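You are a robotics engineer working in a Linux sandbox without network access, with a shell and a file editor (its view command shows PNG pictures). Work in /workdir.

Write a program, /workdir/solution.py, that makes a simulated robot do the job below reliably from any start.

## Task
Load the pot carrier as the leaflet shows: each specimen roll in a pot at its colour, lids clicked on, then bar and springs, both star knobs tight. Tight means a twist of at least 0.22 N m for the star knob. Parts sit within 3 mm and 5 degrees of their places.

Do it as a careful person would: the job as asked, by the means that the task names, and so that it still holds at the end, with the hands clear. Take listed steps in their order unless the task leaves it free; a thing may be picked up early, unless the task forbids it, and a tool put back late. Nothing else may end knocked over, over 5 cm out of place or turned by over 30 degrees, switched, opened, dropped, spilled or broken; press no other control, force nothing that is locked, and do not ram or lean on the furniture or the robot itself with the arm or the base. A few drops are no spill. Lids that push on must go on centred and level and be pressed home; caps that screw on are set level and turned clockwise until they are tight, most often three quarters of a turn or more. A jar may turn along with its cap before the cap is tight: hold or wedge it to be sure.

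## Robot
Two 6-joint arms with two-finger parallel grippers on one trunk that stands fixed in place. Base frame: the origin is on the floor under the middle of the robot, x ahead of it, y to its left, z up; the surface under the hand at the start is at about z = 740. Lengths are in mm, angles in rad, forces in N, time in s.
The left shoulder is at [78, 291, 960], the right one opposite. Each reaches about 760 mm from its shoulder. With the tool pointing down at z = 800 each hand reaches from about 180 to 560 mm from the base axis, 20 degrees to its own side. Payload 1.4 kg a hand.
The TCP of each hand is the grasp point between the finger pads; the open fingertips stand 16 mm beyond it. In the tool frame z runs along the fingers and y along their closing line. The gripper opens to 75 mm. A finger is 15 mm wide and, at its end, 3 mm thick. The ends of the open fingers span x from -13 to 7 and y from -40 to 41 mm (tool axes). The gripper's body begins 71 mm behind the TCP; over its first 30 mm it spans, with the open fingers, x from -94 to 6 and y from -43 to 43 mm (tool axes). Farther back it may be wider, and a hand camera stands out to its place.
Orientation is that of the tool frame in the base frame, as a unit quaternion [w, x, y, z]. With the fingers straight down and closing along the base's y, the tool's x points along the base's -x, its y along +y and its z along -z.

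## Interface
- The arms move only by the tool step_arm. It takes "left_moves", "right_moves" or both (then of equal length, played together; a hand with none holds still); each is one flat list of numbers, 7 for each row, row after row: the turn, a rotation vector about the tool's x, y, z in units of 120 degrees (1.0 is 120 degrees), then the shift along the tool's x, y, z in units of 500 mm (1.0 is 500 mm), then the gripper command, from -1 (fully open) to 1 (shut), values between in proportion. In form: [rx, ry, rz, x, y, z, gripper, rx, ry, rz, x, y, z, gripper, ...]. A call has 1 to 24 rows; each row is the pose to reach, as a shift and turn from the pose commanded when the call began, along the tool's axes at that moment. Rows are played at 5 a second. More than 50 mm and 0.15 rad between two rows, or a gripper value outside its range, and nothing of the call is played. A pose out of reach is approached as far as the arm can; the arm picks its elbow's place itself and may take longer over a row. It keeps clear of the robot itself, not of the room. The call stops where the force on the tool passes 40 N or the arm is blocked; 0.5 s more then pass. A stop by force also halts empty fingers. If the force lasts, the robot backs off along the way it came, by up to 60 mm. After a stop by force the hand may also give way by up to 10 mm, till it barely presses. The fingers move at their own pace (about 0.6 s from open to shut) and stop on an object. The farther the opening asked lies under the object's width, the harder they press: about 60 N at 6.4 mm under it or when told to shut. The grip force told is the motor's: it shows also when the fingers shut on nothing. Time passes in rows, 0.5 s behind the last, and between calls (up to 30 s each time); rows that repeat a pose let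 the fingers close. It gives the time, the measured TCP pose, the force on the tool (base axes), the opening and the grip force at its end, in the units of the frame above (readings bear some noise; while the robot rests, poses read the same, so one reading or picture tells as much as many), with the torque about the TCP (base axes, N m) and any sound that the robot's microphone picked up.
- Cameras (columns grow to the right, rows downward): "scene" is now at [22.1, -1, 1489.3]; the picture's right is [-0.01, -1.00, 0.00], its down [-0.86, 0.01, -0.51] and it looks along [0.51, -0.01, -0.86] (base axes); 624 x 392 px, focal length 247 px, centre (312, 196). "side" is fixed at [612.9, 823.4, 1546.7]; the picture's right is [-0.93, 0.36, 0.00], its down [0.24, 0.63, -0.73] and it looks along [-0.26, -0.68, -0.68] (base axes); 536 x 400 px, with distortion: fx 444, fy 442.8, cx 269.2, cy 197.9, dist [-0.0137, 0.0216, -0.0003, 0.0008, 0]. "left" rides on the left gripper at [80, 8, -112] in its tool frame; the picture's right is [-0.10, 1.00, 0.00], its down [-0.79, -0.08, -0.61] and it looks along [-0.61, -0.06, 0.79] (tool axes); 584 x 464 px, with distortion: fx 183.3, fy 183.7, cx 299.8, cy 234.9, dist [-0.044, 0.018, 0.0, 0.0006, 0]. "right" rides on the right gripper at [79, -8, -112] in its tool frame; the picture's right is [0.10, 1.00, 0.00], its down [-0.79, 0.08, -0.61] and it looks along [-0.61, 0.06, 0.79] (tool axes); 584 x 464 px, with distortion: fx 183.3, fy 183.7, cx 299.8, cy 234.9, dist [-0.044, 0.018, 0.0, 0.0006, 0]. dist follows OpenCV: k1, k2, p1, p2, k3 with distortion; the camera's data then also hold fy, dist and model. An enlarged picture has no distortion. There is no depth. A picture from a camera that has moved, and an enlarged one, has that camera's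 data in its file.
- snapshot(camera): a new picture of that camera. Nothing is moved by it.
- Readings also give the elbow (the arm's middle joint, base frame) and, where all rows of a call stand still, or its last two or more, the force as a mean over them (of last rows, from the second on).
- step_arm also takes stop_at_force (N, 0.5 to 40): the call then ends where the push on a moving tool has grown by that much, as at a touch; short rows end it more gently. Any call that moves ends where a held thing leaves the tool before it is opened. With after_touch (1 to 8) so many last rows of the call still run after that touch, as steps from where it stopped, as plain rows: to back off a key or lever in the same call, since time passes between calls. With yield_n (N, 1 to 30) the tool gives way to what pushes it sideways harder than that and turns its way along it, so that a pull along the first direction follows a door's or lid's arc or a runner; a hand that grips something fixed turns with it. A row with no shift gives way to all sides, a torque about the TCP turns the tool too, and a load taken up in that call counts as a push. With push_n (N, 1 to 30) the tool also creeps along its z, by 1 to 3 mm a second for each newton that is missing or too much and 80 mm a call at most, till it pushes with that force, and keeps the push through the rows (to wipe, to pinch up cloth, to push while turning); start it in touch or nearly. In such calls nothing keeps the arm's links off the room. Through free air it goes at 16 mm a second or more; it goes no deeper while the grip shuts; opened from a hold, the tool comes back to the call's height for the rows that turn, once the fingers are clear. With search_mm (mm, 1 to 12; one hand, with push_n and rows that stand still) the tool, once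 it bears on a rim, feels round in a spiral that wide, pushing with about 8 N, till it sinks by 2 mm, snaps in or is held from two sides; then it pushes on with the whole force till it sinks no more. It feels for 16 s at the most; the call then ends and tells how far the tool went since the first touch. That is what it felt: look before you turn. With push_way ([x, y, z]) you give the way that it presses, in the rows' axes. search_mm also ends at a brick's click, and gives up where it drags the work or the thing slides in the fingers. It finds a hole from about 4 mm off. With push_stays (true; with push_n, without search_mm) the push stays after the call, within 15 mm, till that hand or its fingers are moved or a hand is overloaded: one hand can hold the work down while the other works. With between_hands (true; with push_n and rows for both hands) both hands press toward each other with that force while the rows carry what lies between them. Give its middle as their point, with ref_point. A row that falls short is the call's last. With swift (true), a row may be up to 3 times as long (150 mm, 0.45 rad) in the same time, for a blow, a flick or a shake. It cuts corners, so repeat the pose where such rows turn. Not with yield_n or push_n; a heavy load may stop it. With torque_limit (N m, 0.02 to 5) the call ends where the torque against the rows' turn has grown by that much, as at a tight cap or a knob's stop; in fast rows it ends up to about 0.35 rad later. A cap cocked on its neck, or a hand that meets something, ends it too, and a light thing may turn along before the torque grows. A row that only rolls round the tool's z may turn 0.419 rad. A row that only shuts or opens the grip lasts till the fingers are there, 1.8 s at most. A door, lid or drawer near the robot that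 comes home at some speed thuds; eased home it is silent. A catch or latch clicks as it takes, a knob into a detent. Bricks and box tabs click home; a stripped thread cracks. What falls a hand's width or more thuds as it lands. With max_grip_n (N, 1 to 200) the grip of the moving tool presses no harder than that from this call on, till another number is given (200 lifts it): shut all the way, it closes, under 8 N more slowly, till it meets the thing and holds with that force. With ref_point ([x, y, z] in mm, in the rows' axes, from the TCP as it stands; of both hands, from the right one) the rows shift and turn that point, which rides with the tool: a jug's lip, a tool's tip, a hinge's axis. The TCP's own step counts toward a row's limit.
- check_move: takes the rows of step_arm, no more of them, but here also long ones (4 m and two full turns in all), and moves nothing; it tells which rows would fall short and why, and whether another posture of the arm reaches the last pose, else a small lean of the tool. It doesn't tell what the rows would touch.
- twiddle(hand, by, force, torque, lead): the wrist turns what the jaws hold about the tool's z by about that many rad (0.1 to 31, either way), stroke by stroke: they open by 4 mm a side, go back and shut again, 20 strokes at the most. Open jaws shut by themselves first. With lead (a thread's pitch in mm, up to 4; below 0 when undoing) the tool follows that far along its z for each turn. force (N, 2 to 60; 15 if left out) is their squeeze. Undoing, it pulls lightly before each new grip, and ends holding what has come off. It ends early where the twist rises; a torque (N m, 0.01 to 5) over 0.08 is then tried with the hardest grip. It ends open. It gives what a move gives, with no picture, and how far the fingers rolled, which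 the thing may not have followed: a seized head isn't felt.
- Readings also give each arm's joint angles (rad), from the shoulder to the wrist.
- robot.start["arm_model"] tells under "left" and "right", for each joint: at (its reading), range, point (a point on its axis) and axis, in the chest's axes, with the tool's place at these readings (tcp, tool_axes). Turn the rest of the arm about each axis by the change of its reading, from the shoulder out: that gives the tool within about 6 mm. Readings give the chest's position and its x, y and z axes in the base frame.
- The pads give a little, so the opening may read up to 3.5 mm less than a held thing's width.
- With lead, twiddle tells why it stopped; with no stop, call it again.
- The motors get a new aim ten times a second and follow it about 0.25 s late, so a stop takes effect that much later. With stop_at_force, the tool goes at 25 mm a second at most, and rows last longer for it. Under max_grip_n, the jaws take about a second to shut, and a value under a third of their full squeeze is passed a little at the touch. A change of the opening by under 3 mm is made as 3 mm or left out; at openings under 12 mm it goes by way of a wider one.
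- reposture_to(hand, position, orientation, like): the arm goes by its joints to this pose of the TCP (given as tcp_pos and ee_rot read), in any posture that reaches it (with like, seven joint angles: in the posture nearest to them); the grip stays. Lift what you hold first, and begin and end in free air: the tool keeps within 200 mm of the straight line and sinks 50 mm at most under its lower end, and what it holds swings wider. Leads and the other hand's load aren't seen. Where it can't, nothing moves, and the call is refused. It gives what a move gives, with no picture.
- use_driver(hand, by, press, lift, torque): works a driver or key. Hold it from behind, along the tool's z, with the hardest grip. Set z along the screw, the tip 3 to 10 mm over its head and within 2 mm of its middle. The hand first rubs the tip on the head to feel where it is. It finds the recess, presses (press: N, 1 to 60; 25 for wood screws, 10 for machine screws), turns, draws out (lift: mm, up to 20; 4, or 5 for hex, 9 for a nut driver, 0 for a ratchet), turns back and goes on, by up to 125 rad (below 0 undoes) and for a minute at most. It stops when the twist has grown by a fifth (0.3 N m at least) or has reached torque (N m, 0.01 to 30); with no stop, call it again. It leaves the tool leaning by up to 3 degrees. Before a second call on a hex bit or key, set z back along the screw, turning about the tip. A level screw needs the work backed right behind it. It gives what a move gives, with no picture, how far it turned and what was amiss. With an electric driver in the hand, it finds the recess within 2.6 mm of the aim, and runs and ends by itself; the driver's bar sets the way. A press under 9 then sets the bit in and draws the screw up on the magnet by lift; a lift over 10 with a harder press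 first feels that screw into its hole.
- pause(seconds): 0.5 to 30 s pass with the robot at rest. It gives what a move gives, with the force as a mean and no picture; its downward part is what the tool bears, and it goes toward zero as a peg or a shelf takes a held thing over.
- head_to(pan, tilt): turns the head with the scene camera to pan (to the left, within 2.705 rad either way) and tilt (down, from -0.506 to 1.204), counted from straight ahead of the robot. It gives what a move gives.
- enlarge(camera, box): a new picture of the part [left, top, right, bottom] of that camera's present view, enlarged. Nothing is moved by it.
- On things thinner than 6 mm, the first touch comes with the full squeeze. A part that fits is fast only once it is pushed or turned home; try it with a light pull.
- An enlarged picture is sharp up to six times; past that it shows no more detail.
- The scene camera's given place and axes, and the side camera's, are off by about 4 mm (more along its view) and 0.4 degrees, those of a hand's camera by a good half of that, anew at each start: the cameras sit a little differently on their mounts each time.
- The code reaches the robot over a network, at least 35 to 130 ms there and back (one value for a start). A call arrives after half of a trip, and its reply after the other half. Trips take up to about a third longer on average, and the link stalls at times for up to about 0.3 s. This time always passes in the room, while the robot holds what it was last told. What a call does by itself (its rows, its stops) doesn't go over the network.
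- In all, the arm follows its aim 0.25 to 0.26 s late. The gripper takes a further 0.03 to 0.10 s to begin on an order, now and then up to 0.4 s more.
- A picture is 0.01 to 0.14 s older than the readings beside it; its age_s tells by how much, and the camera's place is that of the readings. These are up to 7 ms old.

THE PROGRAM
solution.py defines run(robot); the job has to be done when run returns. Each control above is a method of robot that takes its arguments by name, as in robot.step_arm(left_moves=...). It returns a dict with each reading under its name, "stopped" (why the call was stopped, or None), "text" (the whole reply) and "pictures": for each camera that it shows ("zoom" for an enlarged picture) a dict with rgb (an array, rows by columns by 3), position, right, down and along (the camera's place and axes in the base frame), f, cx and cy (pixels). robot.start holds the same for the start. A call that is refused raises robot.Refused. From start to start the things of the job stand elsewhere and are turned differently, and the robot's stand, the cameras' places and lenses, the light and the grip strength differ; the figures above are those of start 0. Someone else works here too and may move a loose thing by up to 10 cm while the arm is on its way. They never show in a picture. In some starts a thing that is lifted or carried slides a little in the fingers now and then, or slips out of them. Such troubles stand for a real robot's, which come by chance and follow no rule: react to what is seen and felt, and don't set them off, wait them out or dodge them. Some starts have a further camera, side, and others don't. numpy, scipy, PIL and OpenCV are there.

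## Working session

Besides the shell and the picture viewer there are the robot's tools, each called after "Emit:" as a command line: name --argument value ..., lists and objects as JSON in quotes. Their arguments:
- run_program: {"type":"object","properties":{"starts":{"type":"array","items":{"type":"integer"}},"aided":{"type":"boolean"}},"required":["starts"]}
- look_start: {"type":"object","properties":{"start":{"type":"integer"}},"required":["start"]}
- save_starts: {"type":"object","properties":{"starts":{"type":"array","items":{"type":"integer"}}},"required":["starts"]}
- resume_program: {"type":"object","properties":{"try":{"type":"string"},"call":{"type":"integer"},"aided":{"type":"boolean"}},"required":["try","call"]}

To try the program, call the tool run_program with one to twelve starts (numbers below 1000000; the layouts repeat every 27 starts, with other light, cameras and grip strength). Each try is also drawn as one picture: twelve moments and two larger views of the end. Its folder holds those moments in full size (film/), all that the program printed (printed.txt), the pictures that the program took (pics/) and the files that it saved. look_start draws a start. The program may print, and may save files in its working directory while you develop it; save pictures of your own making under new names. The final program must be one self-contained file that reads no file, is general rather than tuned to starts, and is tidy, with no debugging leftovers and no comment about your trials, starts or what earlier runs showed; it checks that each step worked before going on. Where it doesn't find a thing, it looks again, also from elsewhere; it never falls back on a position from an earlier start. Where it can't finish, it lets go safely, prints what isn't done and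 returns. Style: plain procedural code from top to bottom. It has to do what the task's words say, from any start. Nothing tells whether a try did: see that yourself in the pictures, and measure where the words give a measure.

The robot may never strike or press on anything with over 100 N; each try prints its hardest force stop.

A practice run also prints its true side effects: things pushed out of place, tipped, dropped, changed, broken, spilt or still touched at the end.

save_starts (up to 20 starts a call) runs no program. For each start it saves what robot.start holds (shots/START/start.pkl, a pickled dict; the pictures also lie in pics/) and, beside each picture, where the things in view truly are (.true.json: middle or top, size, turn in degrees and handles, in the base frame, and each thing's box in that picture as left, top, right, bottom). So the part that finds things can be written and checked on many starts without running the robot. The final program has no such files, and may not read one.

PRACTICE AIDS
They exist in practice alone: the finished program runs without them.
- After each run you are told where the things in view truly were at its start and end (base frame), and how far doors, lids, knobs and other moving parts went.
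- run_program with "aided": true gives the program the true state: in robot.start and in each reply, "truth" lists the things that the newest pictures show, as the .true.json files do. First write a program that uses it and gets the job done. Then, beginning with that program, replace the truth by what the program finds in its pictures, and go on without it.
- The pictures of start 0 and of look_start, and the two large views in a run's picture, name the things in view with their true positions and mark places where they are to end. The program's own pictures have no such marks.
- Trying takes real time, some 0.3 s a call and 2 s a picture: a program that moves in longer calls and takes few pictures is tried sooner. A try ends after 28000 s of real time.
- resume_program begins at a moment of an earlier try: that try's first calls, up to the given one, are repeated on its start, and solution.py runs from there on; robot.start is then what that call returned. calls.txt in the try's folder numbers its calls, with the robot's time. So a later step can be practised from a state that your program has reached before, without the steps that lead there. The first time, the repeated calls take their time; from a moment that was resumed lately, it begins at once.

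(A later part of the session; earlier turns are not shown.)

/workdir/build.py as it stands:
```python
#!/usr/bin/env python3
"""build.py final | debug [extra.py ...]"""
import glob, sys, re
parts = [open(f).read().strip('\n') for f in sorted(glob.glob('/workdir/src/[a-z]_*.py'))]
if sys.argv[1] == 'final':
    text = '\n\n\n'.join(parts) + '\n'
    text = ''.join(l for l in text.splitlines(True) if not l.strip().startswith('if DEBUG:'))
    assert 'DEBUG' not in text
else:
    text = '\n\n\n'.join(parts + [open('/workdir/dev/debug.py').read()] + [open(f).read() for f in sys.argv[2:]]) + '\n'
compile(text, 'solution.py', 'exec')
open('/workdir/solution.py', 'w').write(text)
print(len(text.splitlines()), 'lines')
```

```bash
cd /workdir && cat src/i_job.py
```

```text
# ----------------------------------------------------------------------------
# The job, step by step as on the leaflet; x tells the place along the carrier
# ----------------------------------------------------------------------------

ROLL_RELEASE = 39.0  # height of a roll over the pot's foot when the fingers are near the rim
THREADED = 134.0  # height of the bar over the bench when it has just caught the posts
BAR_PLAY = [0.6, 0.6, 2, 0.01, 0.012, 0.003]  # how it may lie on them
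MOST_TURNS = 12
TRIES_PER_STEP = 8

loaded = {}  # the part at each (kind, x)
fastened = set()  # the places of lids that have clicked, of the bar once it is down, and of knobs that are tight


def effort(name):
    """Price of taking a part where it lies."""
    kind = things[name]["kind"]
    return cheapest(grips_at(relief(name, with_pots=kind == "lid"), kind, where(name), 12)) + len(failed_holds.get(name, []))


def easiest(names):
    """Of several like parts, the one that is easiest to take; one that has fallen over comes last."""
    return min(names, key=lambda name: effort(name) + 50 * (tilt_of(name) > 18))


def fetch(names, goal, rise):
    """Take one of these round parts in a way that suits its goal, moving it first if need be; returns hand and part."""
    name = easiest(names)
    kind = things[name]["kind"]
    for _ in range(6):
        price, hand, grip, stop = plan_carry(name, goal, rise)
        if DEBUG: log('fetch', name, middle_of(name), round(tilt_of(name)), round(price, 2), hand, grip and np.degrees([wrap(grip[0] - bearing(hand, where(name)[:3, 3])), grip[1]]).round(), stop is not None and (stop[:3, 3], stop[:3, 2]))
        limit = effort(name) - 8 * (tilt_of(name) > 90) if np.isfinite(price) else np.inf
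        dragging = kind == "lid" and limit > 2.5 and lies_flat(name) and plan_drag(name, limit + 0.5)
        require(dragging or np.isfinite(price), f"the {name} is out of reach")
        if dragging:
            drag(name, *dragging)
            continue
        pick(hand, name, lambda: grip_pose(kind, where(name), *grip))
        if stop is None:
            return hand, name
        set_down(hand, name, stop)
        failed_holds[name].pop()
    raise RuntimeError(f"the {name} cannot be brought to its place")


def seat(parent, point, yaw):
    """An upright pose at a point of another part."""
    return pose(turn(2, yaw), apply(where(parent), point))


def confirm(hand, name, place):
    """Count a part as loaded once a camera shows it in its place; one that sits askew there is loose again."""
    found = shows(look_at(hand, name)[1])
    if not found:
        park(hand)
        found = shows(look_from_head_at(name))
    if DEBUG: log('placed', name, found, value(name)[:3], np.degrees(value(name)[3:]), link['reply']['time_s'])
    if not found:
        put(name, None, shift(z=6) @ where(name), [4, 4, 8, 0.1, 0.1, 0.03])
    require(found, f"the {name} is not in its place")
    loaded[place] = name


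def put_in(names, parent, point, rim, push=1.5):
    """Fetch a round part and lower it past a rim to a point of another; returns the hand, the part and its yaw."""
    hand, name = fetch(names, apply(where(parent), point), rim + 4)
    yaws, prices = yaw_prices(hand, name, apply(where(parent), point), rim + 4)
    insert(hand, name, lambda: seat(parent, point, yaws[prices.argmin()]), rim, push)
    return hand, name, yaws[prices.argmin()]


def draw_out_lids():
    """Draw nearer the far lids to which the arm has to reach across the rings, before pots stand in those."""
    rings = apply(where("carrier"), block(RING_X, [0], [0]))
    for name in loose("lid"):
        place = middle_of(name)
        way = np.linspace(shoulder(nearer_hand(place)), place, 50)
        if np.linalg.norm((way[:, None] - rings)[..., :2], axis=-1).min() < 55 and len(failed_holds.get(name, [])) < 3:
            dragging = effort(name) > 2.5 and lies_flat(name) and plan_drag(name, effort(name))
            if dragging:
                drag(name, *dragging)


def load_pot(x):
    draw_out_lids()
    point = [x, 0, PLATE_TOP]
    hand, name, yaw = put_in(loose("pot"), "carrier", point, RING_TOP - PLATE_TOP)
    let_go(hand, name, "carrier", seat("carrier", point, yaw), ON_TABLE * 0.6)
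    confirm(hand, name, ("pot", x))


def load_roll(x):
    """Lower the roll of the label's colour into a pot until the fingers are at its rim, let it settle, and look into the pot."""
    pot, colour = loaded["pot", x], things["carrier"]["colours"][RING_X.index(x)]
    hand, name, yaw = put_in([colour + " roll"], pot, [0, 0, ROLL_RELEASE], SIZE["pot"][1] - ROLL_RELEASE, push=0)
    let_go(hand, name, pot, seat(pot, [0, 0, ROLL_SEAT], yaw), ON_TABLE * 2)
    things[name]["shapes"] = []
    park(hand)
    view = look_from_head([apply(where(pot), [0, 0, 70])], 110)[0]
    mouth = apply(where(pot), np.vstack([circle(radius, SIZE["pot"][1]) for radius in (3, 7, 11)]))
    strength, seen = colour_at(view, to_pixels(view, apply(inverse(camera_frame(view)[0]), mouth)))
    if DEBUG: log('placed', name, seen, round(float(strength), 2), link['reply']['time_s'])
    if seen != colour or strength < 0.03:
        lose(name)
    require(name in things, f"the {name} is not in its pot")
    loaded["roll", x] = name


def load_lid(x):
    pot, point = loaded["pot", x], [0, 0, LID_SEAT + 2]
    snaps = link["snaps"]
    hand, name, yaw = put_in(loose("lid"), pot, point, SIZE["pot"][1] - point[2])
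    clicked = holds(hand, name) and press_home(hand, snaps)
    aside = np.linalg.norm((where(name) - where(pot))[:2, 3])
    require(clicked or aside < 4 or not holds(hand, name), f"the {name} slides off its pot")
    let_go(hand, name, pot, seat(pot, [0, 0, LID_SEAT], yaw), [0.5, 0.5, 2, 0.02, 0.02, 0])
    things[pot]["shapes"] = things[pot]["shapes"][-1:]
    if clicked:
        loaded["lid", x] = name
        fastened.add(("lid", x))
    else:
        confirm(hand, name, ("lid", x))
    if DEBUG: clicked and log('placed', name, 'clicked', link['reply']['time_s'])


def press_lid(x):
    """Press a lid that lies on its pot with the shut fingertips, in the posture that spares the wrist most."""
    name = loaded["lid", x]
    options = touch_options(relief(name), apply(where(name), [0, 0, SIZE["lid"][1]]))
    require(options, f"the {name} is out of reach")
    _, hand, tool = min(options, key=lambda option: option[0] + 20 * np.abs(levers(option[1], joints_for(*option[1:]))[3:5, 2]).max())
    snaps = link["snaps"]
    touch(hand, name, tool)
    if press_home(hand, snaps):
        fastened.add(("lid", x))
    lift_off(hand)
    require(("lid", x) in fastened, f"the {name} does not click")


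def lower_bar(x):
    """Jiggle the threaded bar down past the step under the posts' threads, unless it is held at too great a cant, and let go."""
    hand, flip, _, cant = things["bar"]["plan"]
    look_at_held(hand, "bar", apply(where("carrier"), THREADED * UP))
    if holds(hand, "bar"):
        require(height_over("bar", over_posts(THREADED, cant, flip)) < 7, "the bar has not caught both posts")
        if cant < 0.09:
            jiggle(hand, 5, 13)
            slide(hand, carrying(hand, "bar", over_posts(BAR_SEAT + 1, cant / 2, flip)), 3, free=False)
        if DEBUG: log('   bar down', height_over("bar", over_posts(BAR_SEAT, 0, flip)), arms[hand]['opening'], link['reply'][hand + '_wrist_force'])
    let_go(hand, "bar", "carrier", over_posts(BAR_SEAT, 0, 0), BAR_PLAY)
    loaded["bar", x] = "bar"


def load_bar(x):
    hand, flip, lean, cant = things["bar"]["plan"] = plan_bar()
    pick(hand, "bar", lambda: bar_grip(flip, lean))
    insert(hand, "bar", lambda: over_posts(THREADED, cant, flip), POST_TOP - THREADED)
    lower_bar(x)


def bar_heights(x):
    """How high the head sees the two ends of the bar over their seats; a bar that is not on its posts is loose again."""
    for hand in SIDE:
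        park(hand)
    put("bar", "carrier", shift(z=BAR_SEAT), BAR_PLAY)
    view, support = look_from_head([middle_of("bar")], 190)
    moves = [pose(turn(1, (left - right) / np.ptp(POST_X)), (left + right) / 2 * UP) for left, right in block(*[range(0, 46, 9)] * 2)]
    if support["bar"][1] < 0.85 and refit([view], "bar", moves, BAR_PLAY):
        support = look_from_head([middle_of("bar")], 190)[1]
    heights = apply(where("bar"), block(POST_X, [0], [0]))[:, 2] - TABLE - BAR_SEAT
    if DEBUG: log('placed bar', np.round(support['bar'], 2), heights, link['reply']['time_s'])
    if support["bar"][1] < 0.6 or heights.max() > POST_TOP - BAR_SEAT - 3:
        put(loaded.pop(("bar", x)), None, where("bar"), [4, 4, 8, 0.1, 0.05, 0.03])
        raise RuntimeError("the bar is not on its posts")
    return heights


def seat_bar(x):
    """See that the bar is down; where it hangs on the posts, take it again, level it and lower it anew."""
    if bar_heights(x).max() > 7:
        hand, flip, lean, cant = things["bar"]["plan"]
        tool_for = lambda: where("bar") @ pose(turn(0, cant) @ turn(2, flip)) @ pinch(GRIP["bar"][0] * UP, 0, lean)
        come_over(hand, "bar", lambda: tool_for() @ shift(z=-BACK_OFF), GRIP["bar"][1])
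        settle(hand, tool_for() @ shift(z=-16))
        slide(hand, tool_for(), free=False)
        set_grip(hand, 0, max_grip_n=GRIP["bar"][2])
        require(holds(hand, "bar"), "the fingers missed the bar")
        take_hold(hand, loaded.pop(("bar", x)))
        slide(hand, carrying(hand, "bar", over_posts(THREADED - 1, cant, flip)), 3, free=False)
        lower_bar(x)
        require(bar_heights(x).max() < 7, "the bar does not come down")
    fastened.add(("bar", x))


def load_spring(x):
    point = [x, 0, SPRING_SEAT]
    hand, name, yaw = put_in(loose("spring"), "carrier", point, POST_TOP - SPRING_SEAT)
    let_go(hand, name, "carrier", seat("carrier", point, yaw), [1, 1, 1, 0, 0, 0])
    confirm(hand, name, ("spring", x))


def load_knob(x):
    """Set a knob on its post and start it on the thread."""
    point, rim = [x, 0, THREAD_START], POST_TOP - THREAD_START
    hand, name = fetch(loose("knob"), apply(where("carrier"), point), rim + 4)
    yaws, prices = yaw_prices(hand, name, apply(where("carrier"), point), rim + 4)
    last, first = yaws[easy_run(prices, prices.min() + 1.2)[0]], yaws[easy_run(prices, prices.min() + 0.3)[1]]
    insert(hand, name, lambda: seat("carrier", point, first), rim)
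    if holds(hand, name):
        turn_clockwise(hand, lambda yaw: carrying(hand, name, seat("carrier", point, yaw)), first, last)
    let_go(hand, name, "carrier", seat("carrier", point, 0), [0.4, 0.4, 2, 0, 0, 0])
    confirm(hand, name, ("knob", x))


def tighten_knob(x):
    """Turn a knob down stroke by stroke, until it resists and has come down on its spring."""
    name = loaded["knob", x]
    hand, lean, last, first = plan_strokes(name)
    tool_at = lambda yaw: pinch(where(name)[:3, 3] + GRIP["knob"][0] * UP, yaw, lean)
    come_over(hand, name, lambda: tool_at(first) @ shift(z=-BACK_OFF), GRIP["knob"][1])
    tight = False
    for _ in range(int(MOST_TURNS * 2 * np.pi / max(first - last, 0.5))):
        settle(hand, tool_at(first), 1.0)
        set_grip(hand, 0, max_grip_n=GRIP["knob"][2])
        require(holds(hand, name), f"the fingers missed the {name}")
        tight = turn_clockwise(hand, tool_at, first, last)
        if DEBUG: tight and overtighten(hand, tool_at, last, x)
        open_hand(hand, GRIP["knob"][1])
        if tight:
            break
        follow(hand, [tool_at(yaw) for yaw in np.linspace(last, first, int((first - last) / 0.12) + 2)])
        loosen(name, [0.1, 0.1, 0.6, 0, 0, 0])
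        look_at(hand, name)
        if DEBUG: log('   knob height', round(where(name)[2, 3] - TABLE, 2))
    slide(hand, where(hand) @ shift(z=-BACK_OFF))
    loosen(name, [0.1, 0.1, 0.6, 0, 0, 0])
    look_at(hand, name)
    if DEBUG: log('tightened', name, tight, round(where(name)[2, 3] - TABLE, 2), link['reply']['time_s'])
    require(tight and where(name)[2, 3] - TABLE < KNOB_SEAT + 2.5, f"the {name} does not come down tight")
    fastened.add(("knob", x))


def steps_left():
    """What remains to be done, in order: the function for each step, its place and what it is about."""
    steps = []
    for kind, places, load, fasten in (("pot", RING_X[::-1], load_pot, None), ("roll", RING_X, load_roll, None),
                                       ("lid", RING_X, load_lid, press_lid), ("bar", [0], load_bar, seat_bar),
                                       ("spring", POST_X, load_spring, None), ("knob", POST_X, load_knob, tighten_knob)):
        for number, x in enumerate(places, 1):
            if (kind, x) not in loaded:
                steps.append((load, x, f"{kind} {number} of {len(places)} is not loaded"))
            if fasten and (kind, x) not in fastened:
                steps.append((fasten, x, f"{kind} {number} of {len(places)} is not fastened"))
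    return steps


def free_hands():
    """Put back what a hand still carries, note what it has lost, and let go of anything else."""
    for hand in SIDE:
        for name in [name for name in PARTS if name in things and things[name]["parent"] == hand]:
            if holds(hand, name):
                lift_off(hand)
                set_down(hand, name, plan_return(hand, name))
            else:
                arms[hand]["load"] = 0.0
                lose(name)
        if arms[hand]["asked"] == 0 and arms[hand]["opening"] > 5:
            open_hand(hand, min(arms[hand]["opening"] + 14, WIDEST))
            slide(hand, where(hand) @ shift(z=-BACK_OFF))


def report():
    """Look at the carrier a last time, and say what is not done."""
    undone = [step[2] for step in steps_left()]
    if not undone:
        support = look_from_head([apply(where("carrier"), [0, 0, 80])], 200)[1]
        undone = [f"the {name} does not show in its place" for name in loaded.values() if not shows(support[name])]
    if DEBUG: undone = undone[:2]
    print("Not done: " + "; ".join(undone) if undone else "The carrier is loaded.")


def run(robot):
    for memory in (room, failed_holds, last_seen, loaded, fastened):
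        memory.clear()
    connect(robot)
    if DEBUG: resume(robot)
    mishaps, unsure = [], True
    while steps_left() and mishaps.count(steps_left()[0]) < TRIES_PER_STEP:
        step, x, _ = steps_left()[0]
        try:
            if unsure:
                free_hands()
                survey()
                unsure = False
            step(x)
            if DEBUG: checkpoint(step.__name__ + str(int(x)))
            if DEBUG: STOP_AFTER == step.__name__ + str(int(x)) and mishaps.extend([steps_left()[0]] * 99)
        except Exception as trouble:
            print("Mishap:", trouble)
            if DEBUG: log('MISHAP', trouble, link['reply']['time_s'], COUNT, '' if type(trouble) is RuntimeError else 'CRASH ' + traceback.format_exc())
            mishaps.append(steps_left()[0])
            unsure = True
    try:
        free_hands()
        for hand in SIDE:
            park(hand)
    except Exception as trouble:
        print("Could not clear the hands:", trouble)
    report()
```

```bash
cd /workdir && cat src/h_handle.py
```

```text
# ----------------------------------------------------------------------------
# Taking a part, setting it down, pressing and turning it
# ----------------------------------------------------------------------------

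ASIDE = np.vstack([np.zeros((2, 3)), circle(1.2, 0, count=6)[[0, 3, 1, 4, 2, 5]], circle(2.3, 0, count=8)[[0, 4, 2, 6, 1, 5, 3, 7]]])
SLIDING = np.array([0.3, 0.05, 0.8, 0, 0.015, 0])  # how a part may shift in the fingers
SLIPS = {  # how far (mm) it may slide at once, and by what angles (degrees) it may swing
    "pot": (18, (8, 16, 25, 35)), "roll": (18, (8, 16, 25)), "lid": (8, (8,)),
    "spring": (8, (8, 16)), "knob": (8, (8,)), "bar": (8, (2, 4, 7, 11)),
}
TIGHT = 0.5  # N m as read, which leaves more than the 0.22 asked for after the joints' friction


def look_at(hand, name, *places):
    """Look at a part, and at further places, from a hand; returns the pictures, and how well the part shows in them."""
    radius, height = SIZE[things[name]["kind"]]
    ends = [apply(where(name), [0, 0, z]) for z in (0, height)]
    views, support = look(hand, [*ends, *places], 120 if name == "bar" else radius + 16)
    return views, support[name]


def look_from_head_at(name):
    return look_from_head([middle_of(name)], 190 if name == "bar" else 80)[1][name]


def expect(hand, name):
    """Look at a part, and break off if it has got away; a loose one has to be in sight of the hand or the head."""
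    support = look_at(hand, name)[1]
    if name in loose() and support[0] < 0.25:
        support = look_from_head_at(name)
    if name in loose() and not (shows(support) and support[0] > 0.2):
        lose(name)
    require(name in things and shows(support), f"the {name} is not where it was")


def check_side(hand, name):
    """Break off if a lid lies the other way up than believed; its hollow side shows a dark wall inside the far rim."""
    view = picture(hand, box_around(picture(hand), [middle_of(name)], 45))
    camera = camera_frame(view)[0]
    top = on_bench(middle_of(name), np.arctan2(*(middle_of(name) - camera[:3, 3])[1::-1])) @ shift(z=middle_of(name)[2] + 8 - TABLE)
    arcs = np.array([circle(radius, 0)[np.arange(-7, 8)] for radius in (19.5, 21, 24, 25)])
    light = 1 - sample_at(channel(view, "dark"), to_pixels(view, apply(inverse(camera) @ top, arcs)))
    ratio = np.median(light[:2].sum(0) / light[2:].sum(0))
    if DEBUG: log('   side', round(ratio, 2))
    if (ratio < 0.68) != (tilt_of(name) > 90):
        put(name, None, where(name) @ pose(turn(0, np.pi), SIZE["lid"][1] * UP), ON_TABLE)
        raise RuntimeError(f"the {name} lies the other way up")


def come_over(hand, name, tool_for, opening):
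    """Bring the hand above a pose and then to it, looking at the part each time."""
    use(hand)
    arms[hand]["asked"] = opening
    lowest = apply(tool_for(), hand_points(hand, opening))[:, 2].min()
    travel(hand, lifted(hand, tool_for(), max(TABLE + 100 - lowest, 25)))
    if name in loose():
        unsettle(name, 2)
    expect(hand, name)
    watch_bench()
    slide(hand, tool_for(), 12)
    expect(hand, name)


def take_hold(hand, name):
    """Note that a part now rides in a hand: midway between the pads, and square to them."""
    tool, kind = where(hand), things[name]["kind"]
    across = tool[:3, 1]
    along = unit(np.cross(across, where(name)[:3, 2]))
    axes = np.array([along, across, np.cross(along, across)]).T
    pads = apply(tool, [0, 0, PAD])
    frame = pose(axes, pads + axes @ (axes.T @ (where(name)[:3, 3] - pads) * [1, 0, 1]))
    if not is_raised(name):
        things[name]["home"] = at_rest(kind, frame)
    put(name, hand, inverse(tool) @ frame, [0.6, 0.7 if kind == "knob" else 0.25, 0.6, 0.006, 0.015, 0.008 * (kind == "bar")])
    arms[hand]["load"] = GRIP[kind][3]


def holds(hand, name):
    return abs(arms[hand]["opening"] - 2 * SIZE[things[name]["kind"]][0] + 1.5) < 5


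def open_hand(hand, opening):
    """Stop bearing and pushing, then open."""
    arms[hand]["load"] = 0.0
    drive(hand, [arms[hand]["goal"]], free=False)
    set_grip(hand, opening)


def let_go(hand, name, parent, frame, sigmas):
    """Open the hand and draw it back, and note where the part is left."""
    open_hand(hand, GRIP[things[name]["kind"]][1])
    put(name, parent, inverse(where(parent)) @ frame, sigmas)
    slide(hand, where(hand) @ shift(z=-BACK_OFF))


def pick(hand, name, tool_for):
    """Take a part off the bench; the hold counts as failed until the part has got where it is to go."""
    kind = things[name]["kind"]
    failed_holds.setdefault(name, []).append(tool_for())
    come_over(hand, name, lambda: tool_for() @ shift(z=-BACK_OFF), GRIP[kind][1])
    if kind == "lid" and lies_flat(name):
        check_side(hand, name)
    settle(hand, tool_for() @ shift(z=-(16 if kind == "bar" else BACK_OFF)), 0.7 if kind == "bar" else 2.0)
    slide(hand, tool_for(), free=False)
    require(miss(hand, tool_for()) < 7, f"the fingers did not get round the {name}")
    look_at(hand, name)
    if kind != "bar":
        settle(hand, tool_for(), 1.0)
    set_grip(hand, 0, max_grip_n=GRIP[kind][2])
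    require(holds(hand, name), f"the fingers missed the {name}")
    take_hold(hand, name)
    slide(hand, shift(z=14) @ where(hand), 4)
    require(holds(hand, name), f"the {name} slipped out of the hand")
    if DEBUG: sabotage(hand, name)


def carrying(hand, name, frame):
    """The tool pose that puts the held part at a pose."""
    return frame @ inverse(where(name)) @ where(hand)


def yaw_prices(hand, name, place, rise):
    """Yaws at which a held round part could be stood at a place, and their prices."""
    offsets = np.radians(np.arange(-108, 109, 6))
    yaws = bearing(hand, place) + offsets
    tools = [carrying(hand, name, pose(turn(2, yaw), place + 2 * UP)) for yaw in yaws]
    prices = grip_prices(hand, relief(), tools, GRIP[things[name]["kind"]][1], rise - 2) + 0.25 * offsets**2
    if DEBUG: log('   yaw', round(np.degrees(offsets[prices.argmin()])), round(prices.min(), 2))
    require(np.isfinite(prices.min()), f"the {name} cannot be set down as it is held")
    return yaws, prices


def plan_return(hand, name):
    """A pose on the bench to leave a held part in: where it was taken, or elsewhere if it lies too differently in the fingers now."""
    kind, maps, frames = things[name]["kind"], relief(), [things[name]["home"]]
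    if kind != "bar":
        frames += [resting(kind, place, bearing(hand, place) + yaw, tilt) for place in stopovers(maps, kind, [hand])
                   for yaw in np.radians(range(0, 360, 30)) for tilt in (0, 90)]
    prices = grip_prices(hand, maps, [carrying(hand, name, frame) for frame in frames], GRIP[kind][1], 12)
    prices[1:] += [2 + 6 * (frame[2, 2] < 0.9) + np.linalg.norm(frame[:2, 3] - where(name)[:2, 3]) / 200 for frame in frames[1:]]
    return frames[prices.argmin()]


def slips(hand, name):
    """The moves, in its own frame, by which a held part may have slid along its axis and swung about the pads."""
    pads = shift(*apply(inverse(where(name)) @ where(hand), [0, 0, PAD]) * [1, 0, 1])
    farthest, swings = SLIPS[things[name]["kind"]]
    return [pads @ pose(turn(1, swing)) @ inverse(pads) @ shift(z=-length)
            for swing in np.radians([0, *swings, *np.negative(swings)]) for length in np.arange(-3.5, farthest, 3.5)]


def look_at_held(hand, name, place):
    """See how a part lies in the fingers, and the place where it is to go; of the long bar, the head sees the ends."""
    for _ in range(3):
        if not holds(hand, name):
            return
        loosen(name, SLIDING / 2)
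        views, support = look_at(hand, name, place)
        if name == "bar":
            views, supports = zip(*[look_from_head([apply(where("carrier"), [0.6 * x, -20, 110])], 110) for x in POST_X])
            support = np.min([support[name] for support in supports], 0)
        if DEBUG: log('   in hand', np.round(support, 2), value(name)[:3], np.degrees(value(name)[3:]))
        if support[1] > 0.8 or not refit(views, name, slips(hand, name), [1.0, 0.1, 1.5, 0.003, 0.02 if name == "bar" else 0.05, 0]):
            return


def line_up(hand, name, frame_for, height):
    """Hold a part at this height over its place, judged by looking at both."""
    tool_for = lambda: carrying(hand, name, shift(z=height) @ frame_for())
    for _ in range(3):
        if np.linalg.norm(vector_of(where(hand)[:3, :3].T @ tool_for()[:3, :3])) > 0.12:
            price = grip_prices(hand, relief(), [carrying(hand, name, frame_for())], GRIP[things[name]["kind"]][1], height)[0]
            require(price < 6, f"the {name} has swung too far in the fingers")
        settle(hand, tool_for())
        look_at_held(hand, name, apply(frame_for(), [0, 0, height]))
        if miss(hand, tool_for()) < 1.5:
            break


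def bring_over(hand, name, frame_for, height):
    """Carry a held part to this height over its place."""
    carry(hand, lifted(hand, carrying(hand, name, shift(z=height) @ frame_for()), 16))
    loosen(name, SLIDING)
    look_at_held(hand, name, apply(frame_for(), [0, 0, height]))
    require(holds(hand, name), f"the {name} slipped out of the hand")


def height_over(name, frame):
    """How far a part is above a pose; of the bar, its higher end."""
    ends = block(POST_X if name == "bar" else [0], [0], [0])
    return np.max(apply(where(name), ends)[:, 2] - apply(frame, ends)[:, 2])


def insert(hand, name, frame_for, rim, push=1.5):
    """Bring a held part over its place and lower it past a rim of this height; where it catches, try a little aside."""
    bring_over(hand, name, frame_for, rim + 4)
    for number, aside in enumerate(ASIDE):
        if number % 4 == 0 or number == 1:
            line_up(hand, name, frame_for, rim + 4)
        tool = shift(*aside) @ carrying(hand, name, frame_for())
        settle(hand, shift(z=rim + 4) @ tool, 0.6)
        if not holds(hand, name):
            return  # it has slipped out right over its place; a look will tell whether it went in
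        slide(hand, shift(z=rim - 8) @ tool, 3, free=False)
        if DEBUG: log('   peck', number, rim, (where(name) - frame_for())[:3, 3])
        if height_over(name, frame_for()) < rim - 2.5:
            slide(hand, tool, 4, free=False)
            drive(hand, [arms[hand]["goal"]], free=False, push=push)
            if DEBUG: log('   down', (where(name) - frame_for())[:3, 3])
            down = height_over(name, frame_for()) < (2.5 if rim < 10 else 4)
            if (down and np.linalg.norm((where(name) - frame_for())[:2, 3]) < 6) or not holds(hand, name):
                return
        slide(hand, shift(z=rim + 4) @ tool, 4, free=False)
    raise RuntimeError(f"the {name} does not go in")


def set_down(hand, name, frame):
    """Put a held part down on the bench in a pose."""
    bring_over(hand, name, lambda: frame, 6)
    settle(hand, carrying(hand, name, shift(z=6) @ frame), 1.5)
    slide(hand, carrying(hand, name, shift(z=-1) @ frame), 3, free=False)
    drive(hand, [arms[hand]["goal"]], free=False, push=1)
    let_go(hand, name, None, at_rest(things[name]["kind"], where(name)), np.zeros(6))
    unsettle(name, 2)
    expect(hand, name)


def press_home(hand, snaps):
    """Push down harder and harder, unless the hand slides off; returns whether more than this number of snaps have been heard."""
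    push, start = 0, where(hand)
    while push < 33 and link["snaps"] == snaps and np.linalg.norm((where(hand) - start)[:2, 3]) < 6.5:
        push += 3
        if drive(hand, [arms[hand]["goal"]], free=False, push=push)["stopped"]:
            push = 0
            break
        if DEBUG: log('   push', push, link['reply'][hand + '_wrist_force'], (forward(hand, arms[hand]['q']) - forward(hand, arms[hand]['goal']))[:3, 3])
    for lighter in range(push - 8, -8, -8):
        drive(hand, [arms[hand]["goal"]], free=False, push=max(lighter, 0))
    return link["snaps"] > snaps


def touch(hand, name, tool):
    """Put the shut fingertips on a part, at a pose given for where the part is now believed to be."""
    offset = tool[:3, 3] - where(name)[:3, 3]
    tool_for = lambda height: pose(tool[:3, :3], where(name)[:3, 3] + offset + height * UP)
    come_over(hand, name, lambda: tool_for(12), 0)
    settle(hand, tool_for(5), 1.2)
    slide(hand, tool_for(-1), 3, free=False)
    drive(hand, [arms[hand]["goal"]], free=False, push=2)


def lift_off(hand):
    """Stop pushing and raise the hand a little."""
    drive(hand, [arms[hand]["goal"]], free=False)
    slide(hand, shift(z=25) @ where(hand))


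def drag(name, hand, tool, way):
    """Draw a lid over the bench with the fingertips."""
    failed_holds.setdefault(name, []).append(tool)
    touch(hand, name, tool)
    start = where(hand)
    slide(hand, shift(*way) @ start, 5, free=False, push=2)
    if DEBUG: log('   dragged', (where(hand) - start)[:3, 3], 'tip', apply(start, [0, 0, 16]) - where(name)[:3, 3])
    put(name, None, shift(*0.95 * (where(hand) - start)[:2, 3]) @ where(name), ON_TABLE * 10)
    lift_off(hand)
    expect(hand, name)
    if DEBUG: log('   lid off by', value(name)[:2])
    failed_holds[name].pop()


def turn_clockwise(hand, tool_at, yaw, last):
    """Turn a gripped knob from one yaw to another, in short steps once it resists; returns whether it is tight."""
    step, twists = 0.12, [0, 0]
    while yaw > last and min(twists[-2:]) < TIGHT:
        yaws = np.linspace(yaw, max(yaw - step, last), int(np.ceil(step / 0.125)) + 1)[1:]
        reply = follow(hand, [tool_at(stage) for stage in yaws], free=False, push=1.5)
        require(not reply["stopped"], "the hand was stopped while turning a knob")
        yaw, twists = yaws[-1], [*twists, reply[hand + "_moment"][2]]
        step = 0.3 if twists[-1] < 0.17 else 0.07 if twists[-1] < TIGHT else 0.01
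    if DEBUG: log('   twists', np.array(twists[2:]), arms[hand]['opening'], exerted(hand))
    return min(twists[-2:]) >= TIGHT
```

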